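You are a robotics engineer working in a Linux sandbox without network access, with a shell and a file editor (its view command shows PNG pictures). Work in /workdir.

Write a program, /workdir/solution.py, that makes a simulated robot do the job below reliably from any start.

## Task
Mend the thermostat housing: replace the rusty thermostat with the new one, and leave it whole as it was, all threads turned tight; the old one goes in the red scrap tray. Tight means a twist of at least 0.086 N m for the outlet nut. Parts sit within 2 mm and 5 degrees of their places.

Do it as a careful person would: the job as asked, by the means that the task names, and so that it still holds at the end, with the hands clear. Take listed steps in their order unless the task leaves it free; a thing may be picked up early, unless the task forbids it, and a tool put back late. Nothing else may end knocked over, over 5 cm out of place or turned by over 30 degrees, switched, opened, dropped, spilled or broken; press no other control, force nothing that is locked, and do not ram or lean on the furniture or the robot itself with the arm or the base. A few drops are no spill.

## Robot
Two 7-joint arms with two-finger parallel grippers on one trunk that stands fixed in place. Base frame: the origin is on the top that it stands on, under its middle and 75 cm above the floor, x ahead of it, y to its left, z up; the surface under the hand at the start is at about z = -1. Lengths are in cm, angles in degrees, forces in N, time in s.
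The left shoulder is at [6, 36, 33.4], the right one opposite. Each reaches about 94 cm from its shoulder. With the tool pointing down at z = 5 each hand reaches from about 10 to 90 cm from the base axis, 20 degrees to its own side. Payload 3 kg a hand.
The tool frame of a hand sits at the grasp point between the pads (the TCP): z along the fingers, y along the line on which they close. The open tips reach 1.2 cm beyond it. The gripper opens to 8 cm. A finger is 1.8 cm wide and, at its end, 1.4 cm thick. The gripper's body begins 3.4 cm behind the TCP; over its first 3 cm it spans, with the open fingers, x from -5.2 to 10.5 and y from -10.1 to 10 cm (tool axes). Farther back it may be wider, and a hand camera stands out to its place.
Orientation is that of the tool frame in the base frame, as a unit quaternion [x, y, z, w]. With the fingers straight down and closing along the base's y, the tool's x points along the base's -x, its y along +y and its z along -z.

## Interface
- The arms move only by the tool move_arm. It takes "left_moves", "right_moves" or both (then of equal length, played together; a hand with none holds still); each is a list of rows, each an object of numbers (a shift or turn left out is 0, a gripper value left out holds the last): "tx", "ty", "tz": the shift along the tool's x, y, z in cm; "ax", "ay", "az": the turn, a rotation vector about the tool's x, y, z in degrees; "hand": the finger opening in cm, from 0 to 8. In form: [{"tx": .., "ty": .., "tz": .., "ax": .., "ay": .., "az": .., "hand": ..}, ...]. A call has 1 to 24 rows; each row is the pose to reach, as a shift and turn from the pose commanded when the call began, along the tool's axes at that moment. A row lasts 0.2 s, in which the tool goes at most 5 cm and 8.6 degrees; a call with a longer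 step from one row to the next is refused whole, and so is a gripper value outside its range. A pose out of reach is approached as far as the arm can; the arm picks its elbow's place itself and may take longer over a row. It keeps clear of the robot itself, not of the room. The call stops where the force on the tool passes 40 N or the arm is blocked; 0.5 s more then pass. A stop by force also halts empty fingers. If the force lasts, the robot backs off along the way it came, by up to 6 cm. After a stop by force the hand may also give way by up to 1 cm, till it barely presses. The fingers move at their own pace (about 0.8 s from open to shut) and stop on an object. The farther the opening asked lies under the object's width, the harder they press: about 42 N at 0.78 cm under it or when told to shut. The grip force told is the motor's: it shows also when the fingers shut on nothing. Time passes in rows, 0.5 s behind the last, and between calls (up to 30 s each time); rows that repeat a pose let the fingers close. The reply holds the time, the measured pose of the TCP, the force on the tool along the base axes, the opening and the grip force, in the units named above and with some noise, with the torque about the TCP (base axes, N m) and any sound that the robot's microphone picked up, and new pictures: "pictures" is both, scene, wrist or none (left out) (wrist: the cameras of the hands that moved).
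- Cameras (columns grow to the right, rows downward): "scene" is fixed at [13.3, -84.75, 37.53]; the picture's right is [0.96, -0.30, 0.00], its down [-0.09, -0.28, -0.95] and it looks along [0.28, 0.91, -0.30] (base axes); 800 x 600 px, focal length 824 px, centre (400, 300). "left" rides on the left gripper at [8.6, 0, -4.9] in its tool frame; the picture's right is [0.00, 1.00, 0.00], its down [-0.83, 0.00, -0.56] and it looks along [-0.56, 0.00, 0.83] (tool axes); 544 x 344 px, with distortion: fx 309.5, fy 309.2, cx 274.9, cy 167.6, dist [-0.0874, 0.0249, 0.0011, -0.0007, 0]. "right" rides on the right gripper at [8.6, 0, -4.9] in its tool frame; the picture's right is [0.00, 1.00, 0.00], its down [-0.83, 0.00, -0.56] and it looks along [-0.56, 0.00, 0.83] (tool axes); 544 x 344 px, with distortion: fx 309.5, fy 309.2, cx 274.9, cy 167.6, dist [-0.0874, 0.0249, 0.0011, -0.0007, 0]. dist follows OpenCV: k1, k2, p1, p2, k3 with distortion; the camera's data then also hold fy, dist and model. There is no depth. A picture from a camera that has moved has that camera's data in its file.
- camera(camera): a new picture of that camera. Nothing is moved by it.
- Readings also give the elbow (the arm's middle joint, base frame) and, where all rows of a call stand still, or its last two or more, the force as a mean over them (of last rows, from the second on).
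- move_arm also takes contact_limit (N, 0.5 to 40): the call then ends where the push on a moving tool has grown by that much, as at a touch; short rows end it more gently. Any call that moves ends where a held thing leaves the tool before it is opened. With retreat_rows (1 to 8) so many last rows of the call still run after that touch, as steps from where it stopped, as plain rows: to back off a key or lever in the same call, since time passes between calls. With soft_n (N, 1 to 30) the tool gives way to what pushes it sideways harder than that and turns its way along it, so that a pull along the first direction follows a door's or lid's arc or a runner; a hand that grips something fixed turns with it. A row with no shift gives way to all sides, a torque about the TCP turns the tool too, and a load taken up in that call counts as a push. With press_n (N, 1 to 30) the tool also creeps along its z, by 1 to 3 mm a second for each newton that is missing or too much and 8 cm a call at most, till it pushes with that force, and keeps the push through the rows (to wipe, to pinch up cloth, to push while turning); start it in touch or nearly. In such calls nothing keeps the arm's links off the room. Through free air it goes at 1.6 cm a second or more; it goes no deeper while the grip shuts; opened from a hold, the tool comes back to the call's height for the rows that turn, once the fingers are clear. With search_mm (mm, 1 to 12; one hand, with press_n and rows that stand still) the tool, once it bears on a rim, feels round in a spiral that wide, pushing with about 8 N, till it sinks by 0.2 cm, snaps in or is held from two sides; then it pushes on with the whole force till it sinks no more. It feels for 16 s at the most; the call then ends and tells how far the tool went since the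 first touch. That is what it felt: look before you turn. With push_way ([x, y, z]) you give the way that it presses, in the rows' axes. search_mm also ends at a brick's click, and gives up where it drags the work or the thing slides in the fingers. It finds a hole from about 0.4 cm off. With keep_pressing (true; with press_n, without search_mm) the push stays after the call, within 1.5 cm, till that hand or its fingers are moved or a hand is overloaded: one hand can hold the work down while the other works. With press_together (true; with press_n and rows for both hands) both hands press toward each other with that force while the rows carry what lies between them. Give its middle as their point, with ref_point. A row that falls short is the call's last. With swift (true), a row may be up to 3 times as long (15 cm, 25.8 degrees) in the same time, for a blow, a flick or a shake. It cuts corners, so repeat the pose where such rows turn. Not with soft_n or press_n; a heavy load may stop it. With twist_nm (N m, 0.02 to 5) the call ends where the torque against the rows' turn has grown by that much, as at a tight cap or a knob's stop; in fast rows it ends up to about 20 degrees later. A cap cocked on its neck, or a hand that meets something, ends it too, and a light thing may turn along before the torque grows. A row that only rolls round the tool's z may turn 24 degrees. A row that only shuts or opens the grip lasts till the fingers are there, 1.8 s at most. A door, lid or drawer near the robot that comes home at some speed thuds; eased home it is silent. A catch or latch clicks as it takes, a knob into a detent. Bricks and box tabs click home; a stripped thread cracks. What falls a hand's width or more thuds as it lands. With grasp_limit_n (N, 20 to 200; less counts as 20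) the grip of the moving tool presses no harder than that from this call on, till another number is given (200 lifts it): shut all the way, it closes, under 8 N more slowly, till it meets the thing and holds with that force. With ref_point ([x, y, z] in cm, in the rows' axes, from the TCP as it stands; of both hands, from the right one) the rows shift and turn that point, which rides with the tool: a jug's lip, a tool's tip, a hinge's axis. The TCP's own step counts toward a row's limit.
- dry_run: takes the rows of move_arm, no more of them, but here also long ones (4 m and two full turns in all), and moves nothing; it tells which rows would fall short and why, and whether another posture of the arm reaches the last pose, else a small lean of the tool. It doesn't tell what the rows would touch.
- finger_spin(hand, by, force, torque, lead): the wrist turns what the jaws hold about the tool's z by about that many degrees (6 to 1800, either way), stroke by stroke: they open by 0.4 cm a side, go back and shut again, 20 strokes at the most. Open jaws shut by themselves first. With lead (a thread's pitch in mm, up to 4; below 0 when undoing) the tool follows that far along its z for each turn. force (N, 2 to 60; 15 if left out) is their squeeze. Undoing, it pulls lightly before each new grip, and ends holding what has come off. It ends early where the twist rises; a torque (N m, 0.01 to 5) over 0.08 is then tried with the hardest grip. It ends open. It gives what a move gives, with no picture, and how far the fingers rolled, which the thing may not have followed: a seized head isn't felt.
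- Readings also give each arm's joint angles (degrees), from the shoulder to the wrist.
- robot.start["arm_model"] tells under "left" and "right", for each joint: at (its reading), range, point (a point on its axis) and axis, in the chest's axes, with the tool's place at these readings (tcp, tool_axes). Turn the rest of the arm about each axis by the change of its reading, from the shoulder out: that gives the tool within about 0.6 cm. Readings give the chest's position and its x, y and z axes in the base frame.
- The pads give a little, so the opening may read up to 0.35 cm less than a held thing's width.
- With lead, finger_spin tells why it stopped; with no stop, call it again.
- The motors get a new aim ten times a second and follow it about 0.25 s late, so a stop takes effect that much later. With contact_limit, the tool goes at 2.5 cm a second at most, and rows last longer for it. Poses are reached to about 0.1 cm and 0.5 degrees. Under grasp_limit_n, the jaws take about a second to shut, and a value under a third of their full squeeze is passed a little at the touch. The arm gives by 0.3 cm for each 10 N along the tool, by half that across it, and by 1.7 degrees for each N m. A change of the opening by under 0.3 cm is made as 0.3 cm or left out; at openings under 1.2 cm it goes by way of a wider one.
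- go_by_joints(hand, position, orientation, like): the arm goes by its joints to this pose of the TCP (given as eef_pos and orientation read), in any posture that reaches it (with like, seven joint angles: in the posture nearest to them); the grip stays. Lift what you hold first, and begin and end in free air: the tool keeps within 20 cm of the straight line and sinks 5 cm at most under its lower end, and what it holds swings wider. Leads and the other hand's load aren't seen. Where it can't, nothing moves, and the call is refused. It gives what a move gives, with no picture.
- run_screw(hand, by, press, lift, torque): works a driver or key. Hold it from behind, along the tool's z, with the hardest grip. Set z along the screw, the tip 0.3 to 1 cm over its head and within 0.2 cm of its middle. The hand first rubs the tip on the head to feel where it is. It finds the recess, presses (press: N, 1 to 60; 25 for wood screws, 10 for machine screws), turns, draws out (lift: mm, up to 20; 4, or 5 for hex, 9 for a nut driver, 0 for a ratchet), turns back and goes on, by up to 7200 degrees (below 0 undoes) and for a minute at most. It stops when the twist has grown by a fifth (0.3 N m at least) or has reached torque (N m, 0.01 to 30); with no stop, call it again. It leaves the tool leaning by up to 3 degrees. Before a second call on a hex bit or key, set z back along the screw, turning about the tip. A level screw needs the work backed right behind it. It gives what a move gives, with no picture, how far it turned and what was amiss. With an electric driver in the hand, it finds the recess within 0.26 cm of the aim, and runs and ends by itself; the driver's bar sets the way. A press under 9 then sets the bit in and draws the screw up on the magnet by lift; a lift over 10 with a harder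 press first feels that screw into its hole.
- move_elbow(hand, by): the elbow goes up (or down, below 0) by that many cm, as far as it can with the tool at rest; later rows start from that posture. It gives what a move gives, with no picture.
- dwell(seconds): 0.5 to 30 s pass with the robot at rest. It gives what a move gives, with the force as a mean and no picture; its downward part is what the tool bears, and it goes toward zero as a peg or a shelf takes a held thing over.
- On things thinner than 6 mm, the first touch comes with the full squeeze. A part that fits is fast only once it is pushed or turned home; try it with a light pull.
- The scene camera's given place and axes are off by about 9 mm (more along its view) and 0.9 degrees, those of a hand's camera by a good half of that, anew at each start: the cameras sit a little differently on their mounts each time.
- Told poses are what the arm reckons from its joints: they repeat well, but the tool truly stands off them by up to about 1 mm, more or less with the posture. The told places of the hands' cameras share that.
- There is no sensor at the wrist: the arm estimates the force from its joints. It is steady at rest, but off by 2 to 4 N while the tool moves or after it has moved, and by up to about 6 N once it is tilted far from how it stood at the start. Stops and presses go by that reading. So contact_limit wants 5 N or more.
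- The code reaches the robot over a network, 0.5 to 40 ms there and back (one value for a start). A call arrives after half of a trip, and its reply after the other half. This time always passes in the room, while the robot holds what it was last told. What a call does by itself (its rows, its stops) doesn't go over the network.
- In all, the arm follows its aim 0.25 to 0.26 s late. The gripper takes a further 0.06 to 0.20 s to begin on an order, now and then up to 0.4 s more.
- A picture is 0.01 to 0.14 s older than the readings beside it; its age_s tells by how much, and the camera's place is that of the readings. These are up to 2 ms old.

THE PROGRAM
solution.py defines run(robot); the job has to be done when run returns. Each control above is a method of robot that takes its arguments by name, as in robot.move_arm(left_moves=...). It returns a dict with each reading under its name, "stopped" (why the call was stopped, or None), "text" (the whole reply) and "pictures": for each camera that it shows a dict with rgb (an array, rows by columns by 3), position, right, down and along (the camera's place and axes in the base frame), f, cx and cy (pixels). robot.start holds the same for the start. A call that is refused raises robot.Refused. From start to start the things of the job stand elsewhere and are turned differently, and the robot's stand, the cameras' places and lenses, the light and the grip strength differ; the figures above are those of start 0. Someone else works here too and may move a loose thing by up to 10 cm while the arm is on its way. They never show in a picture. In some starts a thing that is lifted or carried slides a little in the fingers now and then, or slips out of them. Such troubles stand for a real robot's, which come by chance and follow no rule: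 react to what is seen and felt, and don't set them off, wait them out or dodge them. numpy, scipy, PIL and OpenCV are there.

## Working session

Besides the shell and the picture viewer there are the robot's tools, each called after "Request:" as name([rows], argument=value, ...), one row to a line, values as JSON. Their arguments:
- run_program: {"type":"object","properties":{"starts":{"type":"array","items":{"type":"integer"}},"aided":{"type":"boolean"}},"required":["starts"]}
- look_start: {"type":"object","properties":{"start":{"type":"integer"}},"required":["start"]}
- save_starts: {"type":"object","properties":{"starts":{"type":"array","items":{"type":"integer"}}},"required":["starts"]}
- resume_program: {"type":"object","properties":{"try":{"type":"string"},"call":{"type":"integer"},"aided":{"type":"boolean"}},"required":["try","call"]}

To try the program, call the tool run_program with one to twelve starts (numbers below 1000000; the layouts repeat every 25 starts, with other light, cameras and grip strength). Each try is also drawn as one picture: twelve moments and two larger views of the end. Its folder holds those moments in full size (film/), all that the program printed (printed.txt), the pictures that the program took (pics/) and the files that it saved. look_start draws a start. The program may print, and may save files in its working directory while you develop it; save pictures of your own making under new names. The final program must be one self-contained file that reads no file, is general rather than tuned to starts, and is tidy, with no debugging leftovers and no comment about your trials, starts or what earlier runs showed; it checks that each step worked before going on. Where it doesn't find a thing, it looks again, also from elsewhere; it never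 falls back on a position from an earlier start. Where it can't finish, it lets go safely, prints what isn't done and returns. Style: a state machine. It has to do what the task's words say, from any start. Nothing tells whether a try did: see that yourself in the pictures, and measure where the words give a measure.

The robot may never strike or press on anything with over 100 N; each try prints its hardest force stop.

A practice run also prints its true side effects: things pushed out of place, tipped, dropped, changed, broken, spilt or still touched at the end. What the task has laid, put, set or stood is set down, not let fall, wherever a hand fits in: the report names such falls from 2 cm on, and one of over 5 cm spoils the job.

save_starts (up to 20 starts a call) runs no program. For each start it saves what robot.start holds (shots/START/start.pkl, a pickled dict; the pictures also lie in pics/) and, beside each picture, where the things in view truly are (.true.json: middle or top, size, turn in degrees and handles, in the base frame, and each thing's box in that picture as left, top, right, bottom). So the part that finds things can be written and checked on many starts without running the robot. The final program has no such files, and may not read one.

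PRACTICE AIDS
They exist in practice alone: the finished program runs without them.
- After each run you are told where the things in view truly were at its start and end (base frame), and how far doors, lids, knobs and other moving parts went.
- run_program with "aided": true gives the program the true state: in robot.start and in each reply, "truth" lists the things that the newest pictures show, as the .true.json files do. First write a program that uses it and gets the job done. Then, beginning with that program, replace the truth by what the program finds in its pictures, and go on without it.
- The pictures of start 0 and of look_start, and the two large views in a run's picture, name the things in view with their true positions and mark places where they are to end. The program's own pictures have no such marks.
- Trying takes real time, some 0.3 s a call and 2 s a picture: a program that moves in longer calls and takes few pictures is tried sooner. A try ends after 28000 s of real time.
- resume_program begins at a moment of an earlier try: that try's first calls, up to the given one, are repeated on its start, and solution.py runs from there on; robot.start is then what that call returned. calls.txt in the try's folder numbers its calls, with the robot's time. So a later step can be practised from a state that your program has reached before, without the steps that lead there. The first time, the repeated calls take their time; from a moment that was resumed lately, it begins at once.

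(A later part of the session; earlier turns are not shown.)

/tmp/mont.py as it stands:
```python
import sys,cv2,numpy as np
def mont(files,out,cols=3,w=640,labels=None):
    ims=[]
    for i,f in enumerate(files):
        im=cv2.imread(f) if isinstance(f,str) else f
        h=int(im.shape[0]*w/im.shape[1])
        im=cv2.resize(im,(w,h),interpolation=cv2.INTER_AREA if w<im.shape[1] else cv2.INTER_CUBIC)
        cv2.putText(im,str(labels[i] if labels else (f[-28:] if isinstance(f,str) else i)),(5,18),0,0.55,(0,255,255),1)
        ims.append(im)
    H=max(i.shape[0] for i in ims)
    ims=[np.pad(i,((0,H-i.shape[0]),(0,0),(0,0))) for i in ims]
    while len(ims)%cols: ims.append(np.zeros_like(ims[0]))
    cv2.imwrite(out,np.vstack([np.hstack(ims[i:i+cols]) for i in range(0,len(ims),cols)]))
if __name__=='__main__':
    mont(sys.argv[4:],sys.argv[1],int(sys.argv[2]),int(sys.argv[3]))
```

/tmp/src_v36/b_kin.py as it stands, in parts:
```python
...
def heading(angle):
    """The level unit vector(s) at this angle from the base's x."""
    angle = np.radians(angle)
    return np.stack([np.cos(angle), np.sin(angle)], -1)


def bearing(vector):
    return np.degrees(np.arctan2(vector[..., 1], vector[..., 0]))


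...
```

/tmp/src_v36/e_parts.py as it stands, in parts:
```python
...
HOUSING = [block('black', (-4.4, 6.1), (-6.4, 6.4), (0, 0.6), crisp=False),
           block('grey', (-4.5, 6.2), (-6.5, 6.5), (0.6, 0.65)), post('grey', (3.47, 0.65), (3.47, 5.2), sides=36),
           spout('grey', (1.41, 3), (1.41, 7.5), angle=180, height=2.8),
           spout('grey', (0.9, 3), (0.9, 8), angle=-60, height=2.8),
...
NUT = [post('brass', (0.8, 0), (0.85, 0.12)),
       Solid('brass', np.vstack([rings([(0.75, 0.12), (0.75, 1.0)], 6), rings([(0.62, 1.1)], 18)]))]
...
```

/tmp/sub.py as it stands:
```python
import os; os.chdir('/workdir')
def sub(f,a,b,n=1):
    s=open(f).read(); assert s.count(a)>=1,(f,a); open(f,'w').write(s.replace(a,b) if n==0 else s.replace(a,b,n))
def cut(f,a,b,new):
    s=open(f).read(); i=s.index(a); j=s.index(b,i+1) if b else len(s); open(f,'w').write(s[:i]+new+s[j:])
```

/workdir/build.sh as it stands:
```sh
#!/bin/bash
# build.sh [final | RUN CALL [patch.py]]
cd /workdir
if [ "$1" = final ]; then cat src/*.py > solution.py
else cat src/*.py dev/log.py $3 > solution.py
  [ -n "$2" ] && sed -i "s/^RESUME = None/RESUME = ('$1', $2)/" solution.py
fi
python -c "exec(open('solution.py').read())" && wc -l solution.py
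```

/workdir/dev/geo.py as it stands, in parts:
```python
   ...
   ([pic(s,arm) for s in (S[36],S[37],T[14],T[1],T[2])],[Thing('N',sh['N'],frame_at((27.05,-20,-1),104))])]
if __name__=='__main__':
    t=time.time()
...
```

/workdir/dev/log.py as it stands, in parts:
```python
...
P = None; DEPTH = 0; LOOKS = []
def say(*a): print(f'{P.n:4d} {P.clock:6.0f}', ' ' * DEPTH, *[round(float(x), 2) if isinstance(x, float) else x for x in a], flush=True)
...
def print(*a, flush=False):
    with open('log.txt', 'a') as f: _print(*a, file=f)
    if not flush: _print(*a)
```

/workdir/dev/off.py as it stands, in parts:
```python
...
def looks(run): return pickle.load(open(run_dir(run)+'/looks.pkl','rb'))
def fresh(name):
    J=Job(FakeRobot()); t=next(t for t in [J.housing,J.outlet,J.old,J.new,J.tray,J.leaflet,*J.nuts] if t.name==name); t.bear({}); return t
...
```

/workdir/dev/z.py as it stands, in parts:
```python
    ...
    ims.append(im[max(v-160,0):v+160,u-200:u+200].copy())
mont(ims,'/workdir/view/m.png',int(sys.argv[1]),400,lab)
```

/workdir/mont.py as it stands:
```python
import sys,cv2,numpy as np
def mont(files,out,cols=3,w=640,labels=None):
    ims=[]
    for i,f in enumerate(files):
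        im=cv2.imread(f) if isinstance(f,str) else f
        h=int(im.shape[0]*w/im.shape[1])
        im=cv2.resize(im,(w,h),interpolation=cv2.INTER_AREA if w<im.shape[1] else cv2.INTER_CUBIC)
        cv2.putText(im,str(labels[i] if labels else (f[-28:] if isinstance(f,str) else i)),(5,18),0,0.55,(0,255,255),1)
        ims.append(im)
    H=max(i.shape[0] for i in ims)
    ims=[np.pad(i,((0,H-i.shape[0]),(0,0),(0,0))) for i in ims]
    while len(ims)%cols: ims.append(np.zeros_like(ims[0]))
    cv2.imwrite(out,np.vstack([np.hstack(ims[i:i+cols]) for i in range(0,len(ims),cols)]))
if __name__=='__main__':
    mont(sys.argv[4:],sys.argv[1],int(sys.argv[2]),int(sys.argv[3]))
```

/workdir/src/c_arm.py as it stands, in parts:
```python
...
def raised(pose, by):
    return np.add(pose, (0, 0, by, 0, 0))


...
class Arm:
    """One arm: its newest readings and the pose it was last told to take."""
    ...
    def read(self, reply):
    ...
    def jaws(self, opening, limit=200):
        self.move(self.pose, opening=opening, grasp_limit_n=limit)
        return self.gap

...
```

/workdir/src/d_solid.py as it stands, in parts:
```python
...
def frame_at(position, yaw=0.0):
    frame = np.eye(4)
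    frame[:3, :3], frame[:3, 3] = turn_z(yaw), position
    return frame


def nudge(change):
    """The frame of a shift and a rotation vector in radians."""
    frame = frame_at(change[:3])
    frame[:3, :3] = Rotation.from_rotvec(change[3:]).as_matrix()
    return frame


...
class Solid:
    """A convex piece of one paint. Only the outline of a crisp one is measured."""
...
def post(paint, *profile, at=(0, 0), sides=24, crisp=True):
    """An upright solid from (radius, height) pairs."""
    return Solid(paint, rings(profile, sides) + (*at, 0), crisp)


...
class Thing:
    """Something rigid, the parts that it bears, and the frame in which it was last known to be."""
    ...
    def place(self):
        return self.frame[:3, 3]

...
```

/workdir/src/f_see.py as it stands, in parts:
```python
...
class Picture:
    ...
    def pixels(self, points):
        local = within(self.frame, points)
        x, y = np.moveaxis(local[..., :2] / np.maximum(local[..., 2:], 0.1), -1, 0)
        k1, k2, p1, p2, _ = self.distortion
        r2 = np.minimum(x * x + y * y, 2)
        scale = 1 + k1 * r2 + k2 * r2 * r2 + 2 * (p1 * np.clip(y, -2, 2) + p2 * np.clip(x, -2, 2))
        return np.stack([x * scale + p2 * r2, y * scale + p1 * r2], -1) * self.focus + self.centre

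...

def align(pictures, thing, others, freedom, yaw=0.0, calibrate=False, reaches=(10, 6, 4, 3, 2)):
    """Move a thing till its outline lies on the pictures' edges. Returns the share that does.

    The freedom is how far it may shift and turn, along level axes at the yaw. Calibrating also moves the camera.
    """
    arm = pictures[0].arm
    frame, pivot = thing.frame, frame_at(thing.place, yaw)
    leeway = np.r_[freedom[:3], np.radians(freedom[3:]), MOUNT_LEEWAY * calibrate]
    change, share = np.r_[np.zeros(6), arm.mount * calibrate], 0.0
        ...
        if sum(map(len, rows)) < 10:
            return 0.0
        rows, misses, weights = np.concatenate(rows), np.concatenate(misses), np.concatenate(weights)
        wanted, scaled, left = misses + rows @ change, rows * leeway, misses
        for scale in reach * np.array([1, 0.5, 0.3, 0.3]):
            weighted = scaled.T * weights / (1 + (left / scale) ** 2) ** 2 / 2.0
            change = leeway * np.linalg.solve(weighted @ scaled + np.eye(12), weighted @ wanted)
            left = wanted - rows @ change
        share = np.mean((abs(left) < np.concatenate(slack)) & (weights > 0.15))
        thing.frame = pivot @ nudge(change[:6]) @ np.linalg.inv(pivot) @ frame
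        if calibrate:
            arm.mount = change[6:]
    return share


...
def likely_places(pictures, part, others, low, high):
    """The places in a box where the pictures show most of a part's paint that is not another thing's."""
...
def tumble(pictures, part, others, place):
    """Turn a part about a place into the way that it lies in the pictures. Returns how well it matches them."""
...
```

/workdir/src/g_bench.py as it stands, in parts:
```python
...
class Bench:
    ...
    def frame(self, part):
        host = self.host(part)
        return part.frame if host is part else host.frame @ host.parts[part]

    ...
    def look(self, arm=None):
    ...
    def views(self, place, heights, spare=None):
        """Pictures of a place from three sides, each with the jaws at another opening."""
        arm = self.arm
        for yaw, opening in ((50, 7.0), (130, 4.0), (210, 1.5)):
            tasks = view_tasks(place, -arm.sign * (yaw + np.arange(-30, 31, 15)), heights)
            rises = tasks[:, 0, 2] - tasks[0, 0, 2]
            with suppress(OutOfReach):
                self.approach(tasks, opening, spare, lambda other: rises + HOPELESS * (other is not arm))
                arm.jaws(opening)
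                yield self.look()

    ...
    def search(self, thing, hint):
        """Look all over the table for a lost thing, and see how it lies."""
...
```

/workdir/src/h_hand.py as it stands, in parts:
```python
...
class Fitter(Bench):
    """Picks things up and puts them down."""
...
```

```bash
cd /workdir && cat > /tmp/e.py <<'E'
exec(open('/tmp/sub.py').read())
sub('src/g_bench.py','''                arm.jaws(opening)
                yield''','''                arm.jaws(0 if self.held else opening)
                yield''')
sub('src/g_bench.py','each with the jaws at another opening','each with empty jaws at another opening')
f='src/e_parts.py'
sub(f,"post('grey', (3.47, 0.65), (3.47, 5.2), sides=36),\n","""post('grey', (3.47, 0.65), (3.47, 4.8), sides=36),
           *(Solid('grey', [(*3.47 * heading(first + angle), z) for angle in range(0, 61, 10) for z in (4.8, 5.2)])
             for first in range(0, 360, 60)),
""")
E
python /tmp/e.py
cat > dev/drop.py <<'E'

# forced drops
DROP = dict(p=0.5, rows=None, count=0, most=7)
_g = Fitter.grasp
def _grasp(b, part):
    _g(b, part)
    rng = DROP.setdefault('rng', np.random.default_rng(int(abs(b.arms[0].robot.start['left_eef_pos'][0]) * 1000) + P.n))
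    DROP['bench'] = b
    DROP['rows'] = int(rng.uniform(2, 36)) if rng.random() < DROP['p'] * (1 if part.lean < 10 else 0.2) and DROP['count'] < DROP['most'] else None
Fitter.grasp = _grasp
_pl = Arm.play
def _playd(a, poses, openings=None, **k):
    if DROP['rows'] is None or not DROP['bench'].held: return _pl(a, poses, openings, **k)
    if DROP['rows'] > len(poses):
        DROP['rows'] -= len(poses)
        return _pl(a, poses, openings, **k)
    n, DROP['rows'] = DROP['rows'], None
    DROP['count'] += 1
    _pl(a, poses[:n], None, **k)
    say('DROP', DROP['bench'].held.name, a.pose, 'from housing', [np.linalg.norm(t.place[:2] - a.pose[:2]).round(1) for t in DROP['bench'].things if t.name == 'housing'])
    _pl(a, [a.pose], [a.gap + 0.5])
    _pl(a, [raised(a.pose, 1.5), raised(a.pose, 3)])
    _pl(a, [a.pose], [0])
    return 'forced drop'
Arm.play = _playd
E
cat > /tmp/t6.py <<'E'
exec(open('/workdir/dev/off.py').read())
ps=[]
for n in (88,94,96):
    p,T,l=look('034_start211',n); ps.append(p)
    print([ (t.get('centre',t.get('top')),t.get('tilt')) for t in l['truth'] if 'nut' in t['name']])
T=[t for t in T if t.name!='nut']
for p in ps: p.arm=ps[0].arm
nut=fresh('nut'); c=np.array([27,-4,-.87])
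t=time.time(); pl=likely_places(ps,nut,T,c-(22,22,nut.radius),c+(22,22,15)); print(pl[:4],time.time()-t)
t=time.time(); s=tumble(ps,nut,T,pl[0]); print(s,nut.place,nut.lean,bearing(nut.frame[:,2]),time.time()-t)
E
export OMP_NUM_THREADS=1 OPENBLAS_NUM_THREADS=1; python /tmp/t6.py
```

```text
[([28.9, -2.5, -0.2], 102), ([17.6, -17.1, 6.8], 0), ([24.2, -22.6, 6.8], 0)]
[([28.9, -2.5, -0.2], 102), ([17.6, -17.1, 6.8], 0), ([24.2, -22.6, 6.8], 0)]
[([28.9, -2.5, -0.2], 102), ([17.6, -17.1, 6.8], 0), ([24.2, -22.6, 6.8], 0)]
[[ 29.06  -2.49  -0.06]
 [ 27.13  -0.28   5.19]
 [ 19.11  -8.85   8.51]
 [ 21.6  -14.11   2.71]] 0.40985560417175293
0.9583333333333334 [29.43 -2.61  0.02] 102.51069311411675 172.76581222220426 1.5410895347595215
```

```bash
cd /workdir && ./build.sh "" "" dev/drop.py
```

```text
1873 solution.py
```

Request:
run_program(starts=[205,215,209,204], aided=true)

```text
start 205: the program ran to its end; ended at 1004 s after 614 calls; force stops 0; side effects: none; picture: runs/037_start205/film.png
truly, at the start (base frame, cm): thermostat housing middle [18.1, 12.6, 3.4], turned -154.0 degrees; new thermostat middle [10.3, -10.1, 1.3], turned -71.0 degrees; water outlet middle [19.3, 11.1, 7.5], turned -154.0 degrees; outlet nut middle [20.9, 7.7, 7.0], turned -154.0 degrees; outlet nut middle [21.6, 16.4, 7.0], turned -154.0 degrees; outlet nut middle [13.8, 12.6, 7.0], turned -154.0 degrees; rusty thermostat middle [18.8, 12.2, 3.5], turned -154.0 degrees; scrap top [29.1, 39.6, -0.3], turned -105.0 degrees; leaflet middle [44.5, -4.2, 12.5], turned -107.0 degrees; red scrap tray middle [29.1, 39.6, 0.8], turned -105.0 degrees
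truly, at the end (base frame, cm): thermostat housing middle [22.2, 13.2, 3.4], turned -152.0 degrees; new thermostat middle [10.3, -10.1, 1.3], turned -71.0 degrees; water outlet middle [40.7, 26.0, 2.3], turned -150.0 degrees; outlet nut middle [27.0, -3.0, -0.2], turned -30.0 degrees; outlet nut middle [33.0, 20.4, -0.2], turned -29.0 degrees; outlet nut middle [22.7, 2.1, -0.2], turned 33.0 degrees; rusty thermostat middle [27.2, -15.1, 1.5], turned -117.0 degrees; scrap top [29.1, 39.6, -0.3], turned -105.0 degrees; leaflet middle [44.5, -4.2, 12.5], turned -107.0 degrees
UNDO_NUT: the right arm stopped: forced drop
RECOVER: the nut has slipped out of the fingers
UNDO_NUT: the right arm stopped: forced drop
RECOVER: the nut has slipped out of the fingers
SCRAP_OLD: the right arm stopped: forced drop
RECOVER: the rusty thermostat has slipped out of the fingers
STAND_UP: the rusty thermostat has slipped out of the fingers
STAND_UP: the right arm stopped: forced drop
RECOVER: the rusty thermostat has slipped out of the fingers
STAND_UP: the rusty thermostat was put down askew
STAND_UP: the right arm stopped: stopped in row 10 (right hand): the force on the tool changed by as much as was asked; the commanded pose now lies on the row's line, as far along as the tool got
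STAND_UP: the rusty thermostat was put down askew
STAND_UP: the rusty thermostat was put down askew
Not done: scrapping the rusty thermostat, seating the new thermostat, refitting the outlet, tightening the nuts, putting the housing back

start 215: the program ran to its end; ended at 637 s after 381 calls; force stops 0; side effects: none; picture: runs/037_start215/film.png
truly, at the start (base frame, cm): thermostat housing middle [9.4, -20.1, 3.9], turned -67.0 degrees; water outlet middle [10.9, -18.9, 7.9], turned -67.0 degrees; outlet nut middle [14.4, -17.5, 7.4], turned -67.0 degrees; outlet nut middle [5.8, -16.4, 7.4], turned -67.0 degrees; outlet nut middle [9.2, -24.4, 7.4], turned -67.0 degrees; rusty thermostat middle [9.8, -19.4, 4.0], turned -67.0 degrees; scrap top [21.1, 7.2, 0.1], turned -102.0 degrees; leaflet middle [44.0, -22.3, 13.0], turned -95.0 degrees; red scrap tray middle [21.1, 7.2, 1.2], turned -102.0 degrees
truly, at the end (base frame, cm): thermostat housing middle [23.7, -12.7, 3.9], turned -67.0 degrees; new thermostat middle [24.4, -46.2, 1.8], turned -147.0 degrees; water outlet middle [25.3, -11.6, 7.9], turned -67.0 degrees; outlet nut middle [32.7, 14.0, 0.3], turned -109.0 degrees; outlet nut middle [33.1, -8.1, 0.4], turned -7.0 degrees; outlet nut middle [23.5, -17.0, 7.4], turned -67.0 degrees; scrap top [21.1, 7.2, 0.1], turned -102.0 degrees; red scrap tray middle [21.1, 7.2, 1.2], turned -102.0 degrees; leaflet middle [44.0, -22.3, 13.0], turned -95.0 degrees
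UNDO_NUT: the left arm stopped: forced drop
RECOVER: the nut has slipped out of the fingers
STAND_UP: the nut was put down askew
STAND_UP: the nut does not come down
RECOVER: the nut has slipped out of the fingers
UNDO_NUT: the left arm stopped: forced drop
RECOVER: the nut has slipped out of the fingers
STAND_UP: no hand gets there
STAND_UP: no hand gets there
STAND_UP: no hand gets there
STAND_UP: no hand gets there
STAND_UP: no hand gets there
STAND_UP: no hand gets there
STAND_UP: no hand gets there
Not done: scrapping the rusty thermostat, seating the new thermostat, refitting the outlet, tightening the nuts, putting the housing back

start 209: the program ran to its end; ended at 466 s after 250 calls; force stops 0; side effects: none; picture: runs/037_start209/film.png
truly, at the start (base frame, cm): thermostat housing middle [21.9, -11.5, 3.8], turned -99.0 degrees; water outlet middle [23.8, -11.3, 7.8], turned -99.0 degrees; outlet nut middle [27.6, -11.9, 7.4], turned -99.0 degrees; outlet nut middle [20.8, -6.5, 7.4], turned -99.0 degrees; outlet nut middle [19.5, -15.1, 7.4], turned -99.0 degrees; scrap top [24.8, 16.0, 0.0], turned -99.0 degrees; leaflet middle [48.5, -13.6, 12.9], turned -91.0 degrees; red scrap tray middle [24.8, 16.0, 1.1], turned -99.0 degrees
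truly, at the end (base frame, cm): thermostat housing middle [22.0, -11.5, 3.8], turned -97.0 degrees; new thermostat middle [9.5, -22.5, 1.7], turned -90.0 degrees; water outlet middle [23.9, -11.3, 7.8], turned -97.0 degrees; outlet nut middle [33.0, 3.0, 0.2], turned -150.0 degrees; outlet nut middle [28.9, -1.1, 0.2], turned 64.0 degrees; outlet nut middle [19.7, -15.2, 7.4], turned -97.0 degrees; scrap top [24.8, 16.0, 0.0], turned -99.0 degrees; leaflet middle [48.5, -13.6, 12.9], turned -91.0 degrees; red scrap tray middle [24.8, 16.0, 1.1], turned -99.0 degrees
UNDO_NUT: the left arm stopped: stopped in row 7 (left hand): the held thing left the tool; the commanded pose is now the measured one
RECOVER: the nut has slipped out of the fingers
STAND_UP: the nut was put down askew
STAND_UP: no hand gets there
STAND_UP: no hand gets there
STAND_UP: no hand gets there
STAND_UP: no hand gets there
STAND_UP: no hand gets there
STAND_UP: no hand gets there
Not done: scrapping the rusty thermostat, seating the new thermostat, refitting the outlet, tightening the nuts

start 204: the program ran to its end; ended at 1831 s after 1241 calls; force stops 0; side effects: none; picture: runs/037_start204/film.png
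truly, at the start (base frame, cm): thermostat housing middle [21.7, -21.9, 3.8], turned -59.0 degrees; new thermostat middle [27.1, -37.0, 1.8], turned 109.0 degrees; water outlet middle [23.1, -20.6, 7.9], turned -59.0 degrees; outlet nut middle [26.3, -18.6, 7.4], turned -59.0 degrees; outlet nut middle [17.7, -18.8, 7.4], turned -59.0 degrees; outlet nut middle [22.1, -26.2, 7.4], turned -59.0 degrees; scrap top [17.6, 10.2, 0.1], turned -77.0 degrees; leaflet middle [43.4, -2.7, 12.9], turned -66.0 degrees
truly, at the end (base frame, cm): thermostat housing middle [21.7, -21.9, 3.8], turned -59.0 degrees; water outlet middle [21.0, -20.6, 7.9], turned 62.0 degrees; outlet nut middle [26.4, -18.6, 7.4], turned -3.0 degrees; outlet nut middle [17.7, -18.7, 7.4], turned 116.0 degrees; outlet nut middle [22.1, -26.2, 7.4], turned 14.0 degrees; rusty thermostat middle [18.1, 8.2, 2.2], turned 32.0 degrees; scrap top [17.6, 10.2, 0.1], turned -77.0 degrees; leaflet middle [43.4, -2.7, 12.9], turned -66.0 degrees; red scrap tray middle [17.6, 10.2, 1.2], turned -77.0 degrees
UNDO_NUT: the left arm stopped: forced drop
RECOVER: the nut has slipped out of the fingers
FIT_NEW: the left arm stopped: forced drop
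RECOVER: the new thermostat has slipped out of the fingers
FIT_NEW: the left arm stopped: forced drop
RECOVER: the new thermostat has slipped out of the fingers
FIT_OUTLET: the left arm stopped: forced drop
RECOVER: the outlet has slipped out of the fingers
STAND_UP: the left arm stopped: forced drop
RECOVER: the outlet has slipped out of the fingers
FIT_OUTLET: the left arm stopped: forced drop
RECOVER: the outlet has slipped out of the fingers
FIT_OUTLET: the left arm stopped: forced drop
RECOVER: the outlet has slipped out of the fingers
Done. Twists of the nuts: 0.14 N m, 0.11 N m, 0.18 N m
```

```bash
cd /workdir; cat > dev/dr.sh <<'E'
#!/bin/bash
for d in "$@"; do echo == $d; grep "DROP\|tumble\|TROUBLE\|stand_up ===\|!! " /workdir/runs/$d/log.txt | grep -v "forced drop\|slipped out" | sed "s,head pan[^|]*| ,,; s,; the commanded.*,,; s,=======.*,,; s,  *, ,g" | cut -c1-170 | uniq -f2; done
E
chmod +x dev/dr.sh; dev/dr.sh 037_start205 037_start215 037_start209 037_start204 | grep -v "thud$" | awk '!/stand_up $/ || !seen[$1]++'
```

```text
== 037_start205
 170 375 DROP nut [ 34.09 22.16 5.69 240. 0. ] from housing [np.float64(14.6)]
 207 410 tumble nut 0.98 at [32.91 20.44 -1.12] [33.02 20.37 -0.81] lean 3.47 way 131.28 err [ 0. -0. -0.06] -28.1 tilt 0
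 261 559 DROP nut [21.98 -0.03 11.5 60. 0.01] from housing [np.float64(13.0)]
 298 591 tumble nut 1.0 at [22.92 2.07 -0.84] [22.74 2.02 -0.81] lean 4.2 way 120.57 err [ 0.02 -0.05 -0.07] -17.1 tilt 0
 322 618 TROUBLE in approach no hand gets there l228 r174 r2 r1 l227
 343 660 DROP rusty thermostat [21.02 -4.01 12.39 59.87 0.57] from housing [np.float64(17.0)]
 368 683 TROUBLE in approach no hand gets there r128 r127 l2
 378 692 tumble rusty thermostat 0.81 at [19.05 -9.91 1.75] [20.02 -7.41 0.5 ] lean 65.95 way -109.36 err [-0.01 -0.2 -0.15] 0.3 tilt 65
 378 692 stand_up 
 393 713 DROP rusty thermostat [ 18.94 -10.85 16.87 77.96 -21.54] from housing [np.float64(24.0)]
 419 744 TROUBLE in approach no hand gets there r228 r227 l3
 429 756 tumble rusty thermostat 0.95 at [ 16.93 -17.83 1.26] [ 16.87 -19.4 2.98] lean 143.63 way 75.22 err [-0.02 -0.11 -0.2 ] -0.3 tilt 143
 429 756 stand_up 
 450 788 DROP rusty thermostat [ 19.78 -13.18 15.37 77.06 45. ] from housing [np.float64(26.2)]
 457 794 TROUBLE in approach no hand gets there r133 r132 l14
 467 804 TROUBLE in approach no hand gets there r228 r227 l2
 477 813 tumble rusty thermostat 0.96 at [ 19.65 -11.48 1.26] [ 20.11 -11.37 3.25] lean 176.88 way 11.43 err [ 0.02 -0.05 -0.12] 0.3 tilt 180
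 477 813 stand_up 
 502 853 TROUBLE in stand_up the rusty thermostat was put down askew
 504 856 TROUBLE in approach no hand gets there r132 r129 l7
 517 874 TROUBLE in approach no hand gets there r228 r227 l2
 527 888 tumble rusty thermostat 0.95 at [ 25.96 -16.49 1.26] [ 25.27 -14.3 0.52] lean 65.62 way -62.02 err [ 0.06 -0.17 -0.02] 0.2 tilt 65
 527 888 stand_up 
 538 903 !! move_arm stopped in row 10 (right hand): the force on the tool changed by as much as was asked
 538 903 TROUBLE in stand_up the right arm stopped: stopped in row 10 (right hand): the force on the tool changed by as much as was asked
 540 905 stand_up 
 563 934 TROUBLE in stand_up the rusty thermostat was put down askew
 565 936 TROUBLE in approach no hand gets there r124 r122 l3
 575 948 TROUBLE in approach no hand gets there r228 r227 l2
 585 962 tumble rusty thermostat 0.93 at [ 26.46 -15.99 1.26] [ 25.97 -13.76 0.51] lean 65.53 way -69.63 err [ 0.02 -0.13 -0.13] 0.5 tilt 65
 585 962 stand_up 
 609 997 TROUBLE in stand_up the rusty thermostat was put down askew
== 037_start215
 112 231 DROP nut [ 29.56 -7.31 13.44 -154.85 -0.04] from housing [np.float64(7.2)]
 150 268 tumble nut 0.92 at [34.64 3.58 0.46] [34.21 3.97 0.66] lean 106.27 way -33.13 err [-0.05 0.08 0.11] 16.0 tilt 96
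 150 268 stand_up 
 175 310 TROUBLE in stand_up the nut was put down askew
 208 344 tumble nut 0.94 at [30.96 10.07 0.74] [31.59 9.93 0.34] lean 83.74 way 177.42 err [-0.05 0.06 -0. ] -12.4 tilt 96
 208 344 stand_up 
 229 379 DROP nut [32.23 14. 1.85 0. 45. ] from housing [np.float64(27.3)]
 234 390 TROUBLE in stand_up the nut does not come down
 271 427 tumble nut 0.99 at [32.47 14. -0.37] [32.62 14.01 -0.35] lean 2.5 way -103.5 err [-0.09 -0.01 -0.1 ] 19.8 tilt 0
 323 572 DROP nut [ 26. 0. 24. -43.03 -0.01] from housing [np.float64(12.1)]
 363 613 tumble nut 0.9 at [33.17 -8.06 0.46] [33. -8.53 0.51] lean 98.65 way 79.46 err [0. 0.1 0.03] 10.9 tilt 100
 363 613 stand_up 
 363 613 TROUBLE in approach no hand gets there l182 l181 r182
 365 617 stand_up 
 365 617 TROUBLE in approach no hand gets there l182 l181 r182
 367 619 stand_up 
 367 619 TROUBLE in approach no hand gets there l182 l181 r182
 369 621 stand_up 
 369 621 TROUBLE in approach no hand gets there l182 l181 r182
 371 623 stand_up 
 371 623 TROUBLE in approach no hand gets there l182 l181 r182
 373 625 stand_up 
 373 625 TROUBLE in approach no hand gets there l182 l181 r182
 375 627 stand_up 
 375 627 TROUBLE in approach no hand gets there l182 l181 r182
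== 037_start209
 145 344 !! move_arm heard: thud | stopped in row 7 (left hand): the held thing left the tool
 145 344 TROUBLE in approach the left arm stopped: stopped in row 7 (left hand): the held thing left the tool
 179 378 tumble nut 0.96 at [25.83 1.95 0.67] [25.45 1.85 0.25] lean 31.69 way 116.81 err [-0.08 0.01 0.52] 6.2 tilt 180
 179 378 stand_up 
 203 415 TROUBLE in stand_up the nut was put down askew
 235 445 tumble nut 0.89 at [29.07 -0.93 0.39] [29.01 -1.35 0.27] lean 41.26 way 120.55 err [-0.07 0.06 0.48] 22.7 tilt 180
 235 445 stand_up 
 235 445 TROUBLE in approach no hand gets there l150 l150 r134
 237 449 stand_up 
 237 449 TROUBLE in approach no hand gets there l150 l150 r134
 239 452 stand_up 
 239 452 TROUBLE in approach no hand gets there l150 l150 r134
 241 454 stand_up 
 241 454 TROUBLE in approach no hand gets there l150 l150 r134
 243 456 stand_up 
 243 456 TROUBLE in approach no hand gets there l150 l150 r134
 245 458 stand_up 
 245 458 TROUBLE in approach no hand gets there l150 l150 r134
== 037_start204
 228 523 DROP nut [ 30.96 -28.93 11.89 -240. -0.15] from housing [np.float64(14.8)]
 270 570 tumble nut 1.0 at [ 31.03 -28.96 -0.41] [ 31.01 -29.03 -0.39] lean 0.93 way 164.32 err [-0. -0.03 -0.04] -19.5 tilt 0
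 296 599 TROUBLE in approach no hand gets there l126 r1 l1 l1 r128
 346 674 TROUBLE in approach no hand gets there l1 r128 l146 l182 r228
 364 712 DROP new thermostat [ 27.16 -36.97 9.36 -281.04 15. ] from housing [np.float64(22.1)]
 390 745 TROUBLE in approach no hand gets there l1 r128 l157 l181 r228
 407 785 DROP new thermostat [ 27.21 -36.97 5.21 -280.68 15. ] from housing [np.float64(22.1)]
 433 811 TROUBLE in approach no hand gets there l1 r128 l156 l181 r228
 520 931 DROP outlet [ 26.11 -14.92 13.78 -80.95 -0.1 ] from housing [np.float64(0.0)]
 557 960 tumble outlet 0.29 at [ 25.66 -18.92 3.73] [ 26.15 -20.33 1.64] lean 84.77 way 104.14 err [-0.7 -3.28 -7.07] -35.7 tilt 0
 572 982 tumble outlet 0.84 at [ 26.13 -14.93 4.87] [ 26.14 -14.97 4.83] lean 0.14 way -179.16 err [ 0.04 -2.16 -0.07] 0.1 tilt 0
 572 982 stand_up 
 588 1007 DROP outlet [ 39.02 -33. 13.72 -180. 0.21] from housing [np.float64(22.2)]
 605 1021 TROUBLE in approach no hand gets there l103 l103 r2
 620 1033 DROP outlet [ 39.92 -34.09 13.83 -104.77 0. ] from housing [np.float64(23.6)]
 637 1045 TROUBLE in approach no hand gets there l105 l103 r2
 652 1056 DROP outlet [ 40.24 -31.09 9.61 -95.17 0. ] from housing [np.float64(21.5)]
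 669 1068 TROUBLE in approach no hand gets there l104 l104 r4
```

```bash
cd /workdir && cat > /tmp/t7.py <<'E'
exec(open('/workdir/dev/off.py').read())
import re
def cases(pat,name):
    for d in sorted(glob.glob('/workdir/runs/'+pat)):
        run=d.split('/')[-1]; L=None
        for line in open(d+'/log.txt'):
            m=re.match(r' *(\d+) +\d+ +tumble '+name+r' ([\d.]+) at \[(.*?)\]',line)
            if m:
                n=int(m[1]); L=L or looks(run)
                prev=[x for x in open(d+'/log.txt') if re.match(r' *%d +\d+ +likely_places'%n,x)]
                k=int(re.search(name+r' (\d)',prev[-1])[1]) if prev else 3
                ns=[l['n'] for l in L if l['n']<=n][-k:]
                ps=[]
                for j in ns: p,T,l=look(run,j); ps.append(p); p.arm=ps[0].arm
                at=np.array(m[3].split(),float)
                tr=[t for j in ns for t in L[[x['n'] for x in L].index(j)]['truth'] if name.split()[0] in t['name'] and (name!='outlet' or 'water' in t['name'])]
                yield run,n,ps,T,at,min(tr,key=lambda t:np.linalg.norm(t['centre']-at),default=None)
if __name__=='__main__':
    ims=[];lab=[]
    for run,n,ps,T,at,t in cases(sys.argv[1],'nut'):
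        for p in ps:
            u,v=np.int32(p.pixels(at)); im=np.uint8(np.clip((p.rgb[...,::-1]/255)**0.8*255,0,255))[v-26:v+26,u-26:u+26]
            ims.append(cv2.resize(im,(170,170),interpolation=cv2.INTER_CUBIC)); lab.append(f"{run[9:]} {n} t{t.get('tilt',0)}")
    mont(ims,'/workdir/view/m.png',9,170,lab)
E
python /tmp/t7.py '037*'; awk '$1>=527 && $1<=563' runs/037_start205/log.txt | cut -c1-190
```

```text
 527    888   likely_places rusty thermostat 2 [ 25.96 -16.49   1.26] [ 23.98 -21.92  -4.66] [ 31.38 -21.42  -4.17] [ 20.04 -19.45   5.69] true ([26.1, -15.8, 1.4], 65)
 527    888   tumble rusty thermostat 0.95 at [ 25.96 -16.49   1.26] [ 25.27 -14.3    0.52] lean 65.62 way -62.02 err [ 0.06 -0.17 -0.02] 0.2 tilt 65
 527    888  stand_up ========= cpu 98
 531    896   approach right [ 25.4  -14.54   7.54 117.98  35.  ] cost r8 r4 l19 q [ 59.   4.   0. 161. -44.  45. -18.]
 532    896   sees rusty thermostat True 1.0 [ 25.25 -14.21   0.52] -60.84 err [ 0.04 -0.08 -0.02] 0.2 tilt 65
 534    898   sees rusty thermostat True 0.98 [ 25.25 -14.2    0.52] -60.71 err [ 0.04 -0.08 -0.02] 0.3 tilt 65
 537    900   settle [ 0.03 -0.06  0.07] [0.06 0.24] F [ 0.1 -2.4 -1.3]
 538    903     !! move_arm stopped in row 10 (right hand): the force on the tool changed by as much as was asked; the commanded pose now lies on the row's line, as far along as the tool got
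 538    903   TROUBLE in stand_up the right arm stopped: stopped in row 10 (right hand): the force on the tool changed by as much as was asked; the commanded pose now lies on the row's line,
 538    903  recover ========= cpu 99
 540    905  stand_up ========= cpu 99
 543    907   approach right [  25.38  -14.45    6.65 -241.96   35.  ] cost r1 r4 l19 q [ 63.   6.  -4. 160. -45.  43. -17.]
 544    907   sees rusty thermostat True 1.0 [ 25.75 -14.16   0.52] -63.59 err [ 0.05 -0.07 -0.02] 0.4 tilt 65
 546    908   sees rusty thermostat True 0.98 [ 25.76 -14.16   0.52] -63.61 err [ 0.07 -0.07 -0.02] 0.4 tilt 65
 547    909   settle [ 0.01 -0.01 -0.03] [ 0.18 -0.29] F [ 0.3 -2.1 -0.4]
 549    914   settle [0.04 0.   0.02] [ 0.27 -0.23] F [ 1.4 -2.3 -0.5]
 551    914   grasp rusty thermostat 2.85 31.7 [-0.43  0.    0.23] F [ 1.5 -2.2 -0.6]
 553    916   check_hold rusty thermostat 0.99 gap 2.85 fit [-0.45 -0.01  0.22] [ 0.1  0.2 -0.1] hold [-0.43  0.    0.23]  err [ 0.08  0.01 -0.07] -0.3 tilt 66
 556    926   approach right [  26.07  -13.12    6.42 -240.     45.  ] cost r4 r22 q [ 65.  13.  -0. 153. -46.  53. -14.]
 557    926   check_hold rusty thermostat 0.99 gap 2.85 fit [-0.42 -0.01  0.21] [ 0.2  0.3 -0.1] hold [-0.43  0.    0.23]  err [ 0.04  0.01 -0.07] -0.5 tilt 56
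 559    928   check_hold rusty thermostat 0.99 gap 2.85 fit [-0.45 -0.03  0.23] [0.1 0.4 0. ] hold [-0.43  0.    0.23]  err [ 0.09 -0.05 -0.09] -0.5 tilt 56
 560    931   go [0.03 0.05 0.07] F [ 0.8 -2.1  2.7] 2.85
 563    934   TROUBLE in stand_up the rusty thermostat was put down askew
 563    934  recover ========= cpu 107
```

View /workdir/view/m.png

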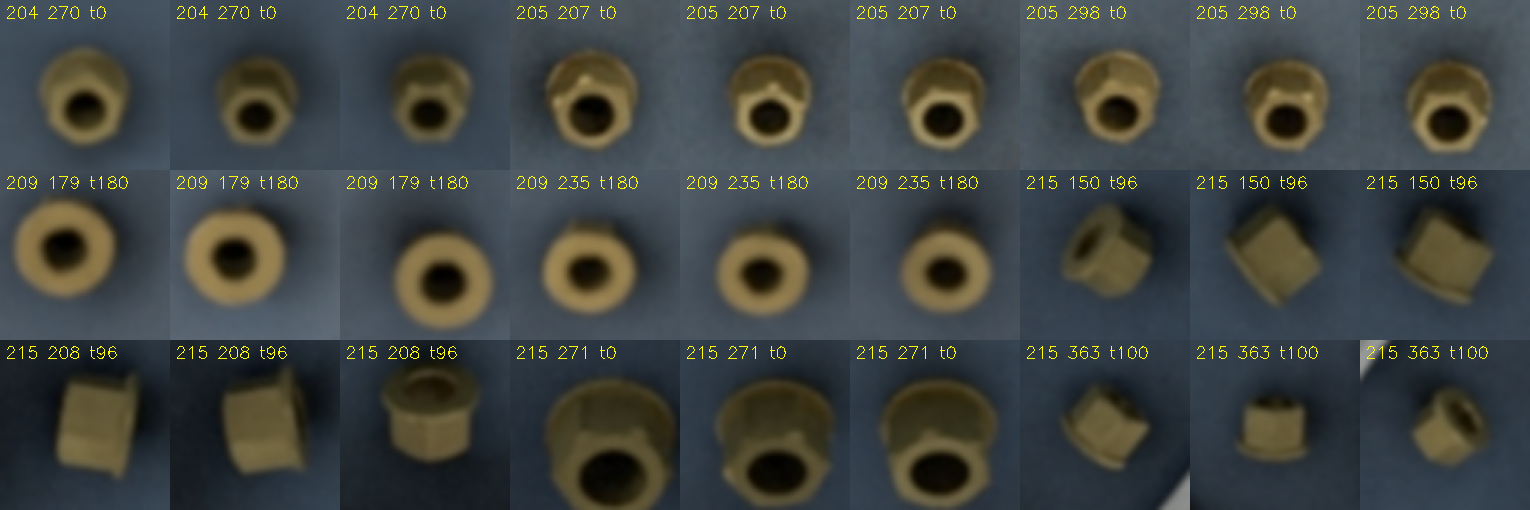

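```bash
cd /workdir && cat > /tmp/e.py <<'E'
exec(open('/tmp/sub.py').read())
f='src/f_see.py'
sub(f,"calibrate=False, reaches=(10, 6, 4, 3, 2)):","calibrate=False, reaches=(10, 6, 4, 3, 2), lax=1.0):")
sub(f,"(abs(left) < np.concatenate(slack))","(abs(left) < np.outer(lax, np.concatenate(slack)))")
E
python /tmp/e.py
cat > /tmp/t8.py <<'E'
__name__='x'; exec(open('/tmp/t7.py').read())
HOLE=[post('black',(0.36,-0.01),(0.36,0.02),sides=12),post('black',(0.36,1.08),(0.36,1.11),sides=12)]
for run,n,ps,T,at,t in cases(sys.argv[1],'nut'):
    o=f"{run[9:]} {n} t{t.get('tilt',0):3}"
    for solids in (NUT,NUT+HOLE):
        part=Thing('nut',solids,period=60); res=[]
        for lean,ways in ((0,[0]),(98,range(0,360,30)),(180,[0])):
            for way,roll in product(ways,(0,30)):
                part.frame=frame_at(at,way)@nudge([0,0,0,0,np.radians(lean),0])@frame_at(0,roll)@frame_at((0,0,-.5))
                s=align(ps,part,T,(1,1,1,2,2,20),reaches=(12,7,4,3,2)); f=part.frame
                s1=align(ps,part,T,(.1,.1,.1,0,0,0),reaches=(2,),lax=(.15,.3,.5))
                s2=np.mean([align([p],part,T,(.1,.1,0,0,0,0),reaches=(3,2),lax=(.15,.3,.5)) for p in ps])
                res.append((s,s1,s2,lean,bearing(f[:,2]),f[:3,2]))
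        for k in (0,1,2):
            r=sorted(res,key=lambda x:-x[k]); b=r[0]; c=next(x for x in r if x[5]@b[5]<.7)
            o+=f" | {b[3]:3}/{b[4]:4.0f} {b[k]:.2f} {c[k]:.2f}"
        o+=' ##'
    print(o)
E
export OMP_NUM_THREADS=1 OPENBLAS_NUM_THREADS=1; python /tmp/t8.py '037*'
```

```text
204 270 t  0 |   0/  36 0.99 0.87 |   0/ -75 0.54 0.42 |   0/  36 0.57 0.45 ## |   0/ -37 0.78 0.66 |   0/ -37 0.44 0.34 |   0/  71 0.46 0.37 ##
205 207 t  0 |   0/ 123 0.97 0.90 |   0/ 123 0.70 0.46 |   0/ 123 0.72 0.46 ## |   0/-174 0.82 0.77 |   0/-174 0.56 0.40 |   0/-174 0.56 0.40 ##
205 298 t  0 |   0/-165 0.99 0.89 |   0/ 122 0.67 0.44 |   0/ 122 0.68 0.46 ## |   0/ -80 0.81 0.70 |   0/ 108 0.55 0.36 |   0/ 108 0.55 0.36 ##
209 179 t180 | 180/-136 0.94 0.78 | 180/-136 0.64 0.56 | 180/-136 0.72 0.63 ## | 180/-128 0.74 0.62 | 180/-128 0.46 0.40 | 180/-128 0.51 0.44 ##
209 235 t180 |  98/-127 0.83 0.81 | 180/ -93 0.66 0.54 | 180/ -93 0.66 0.53 ## |  98/ -45 0.65 0.63 | 180/-102 0.47 0.39 | 180/-102 0.47 0.38 ##
215 150 t 96 |  98/ -31 0.90 0.67 |  98/ -32 0.63 0.34 |  98/ -31 0.67 0.35 ## |  98/ -31 0.77 0.58 |  98/ -32 0.54 0.27 |  98/ -32 0.55 0.29 ##
215 208 t 96 |  98/-175 0.83 0.63 |  98/-179 0.65 0.39 |  98/-179 0.65 0.40 ## |  98/-176 0.75 0.60 |  98/-179 0.55 0.32 |  98/-179 0.57 0.35 ##
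215 271 t  0 |   0/ -90 0.98 0.76 |   0/ -90 0.74 0.38 |   0/ -90 0.76 0.41 ## |   0/ -54 0.82 0.62 |   0/  -0 0.54 0.31 |   0/ -54 0.55 0.31 ##
215 363 t100 |  98/  77 0.88 0.78 |  98/  79 0.67 0.38 |  98/  79 0.70 0.40 ## |  98/  80 0.74 0.68 |  98/  80 0.55 0.34 |  98/  77 0.58 0.34 ##
```

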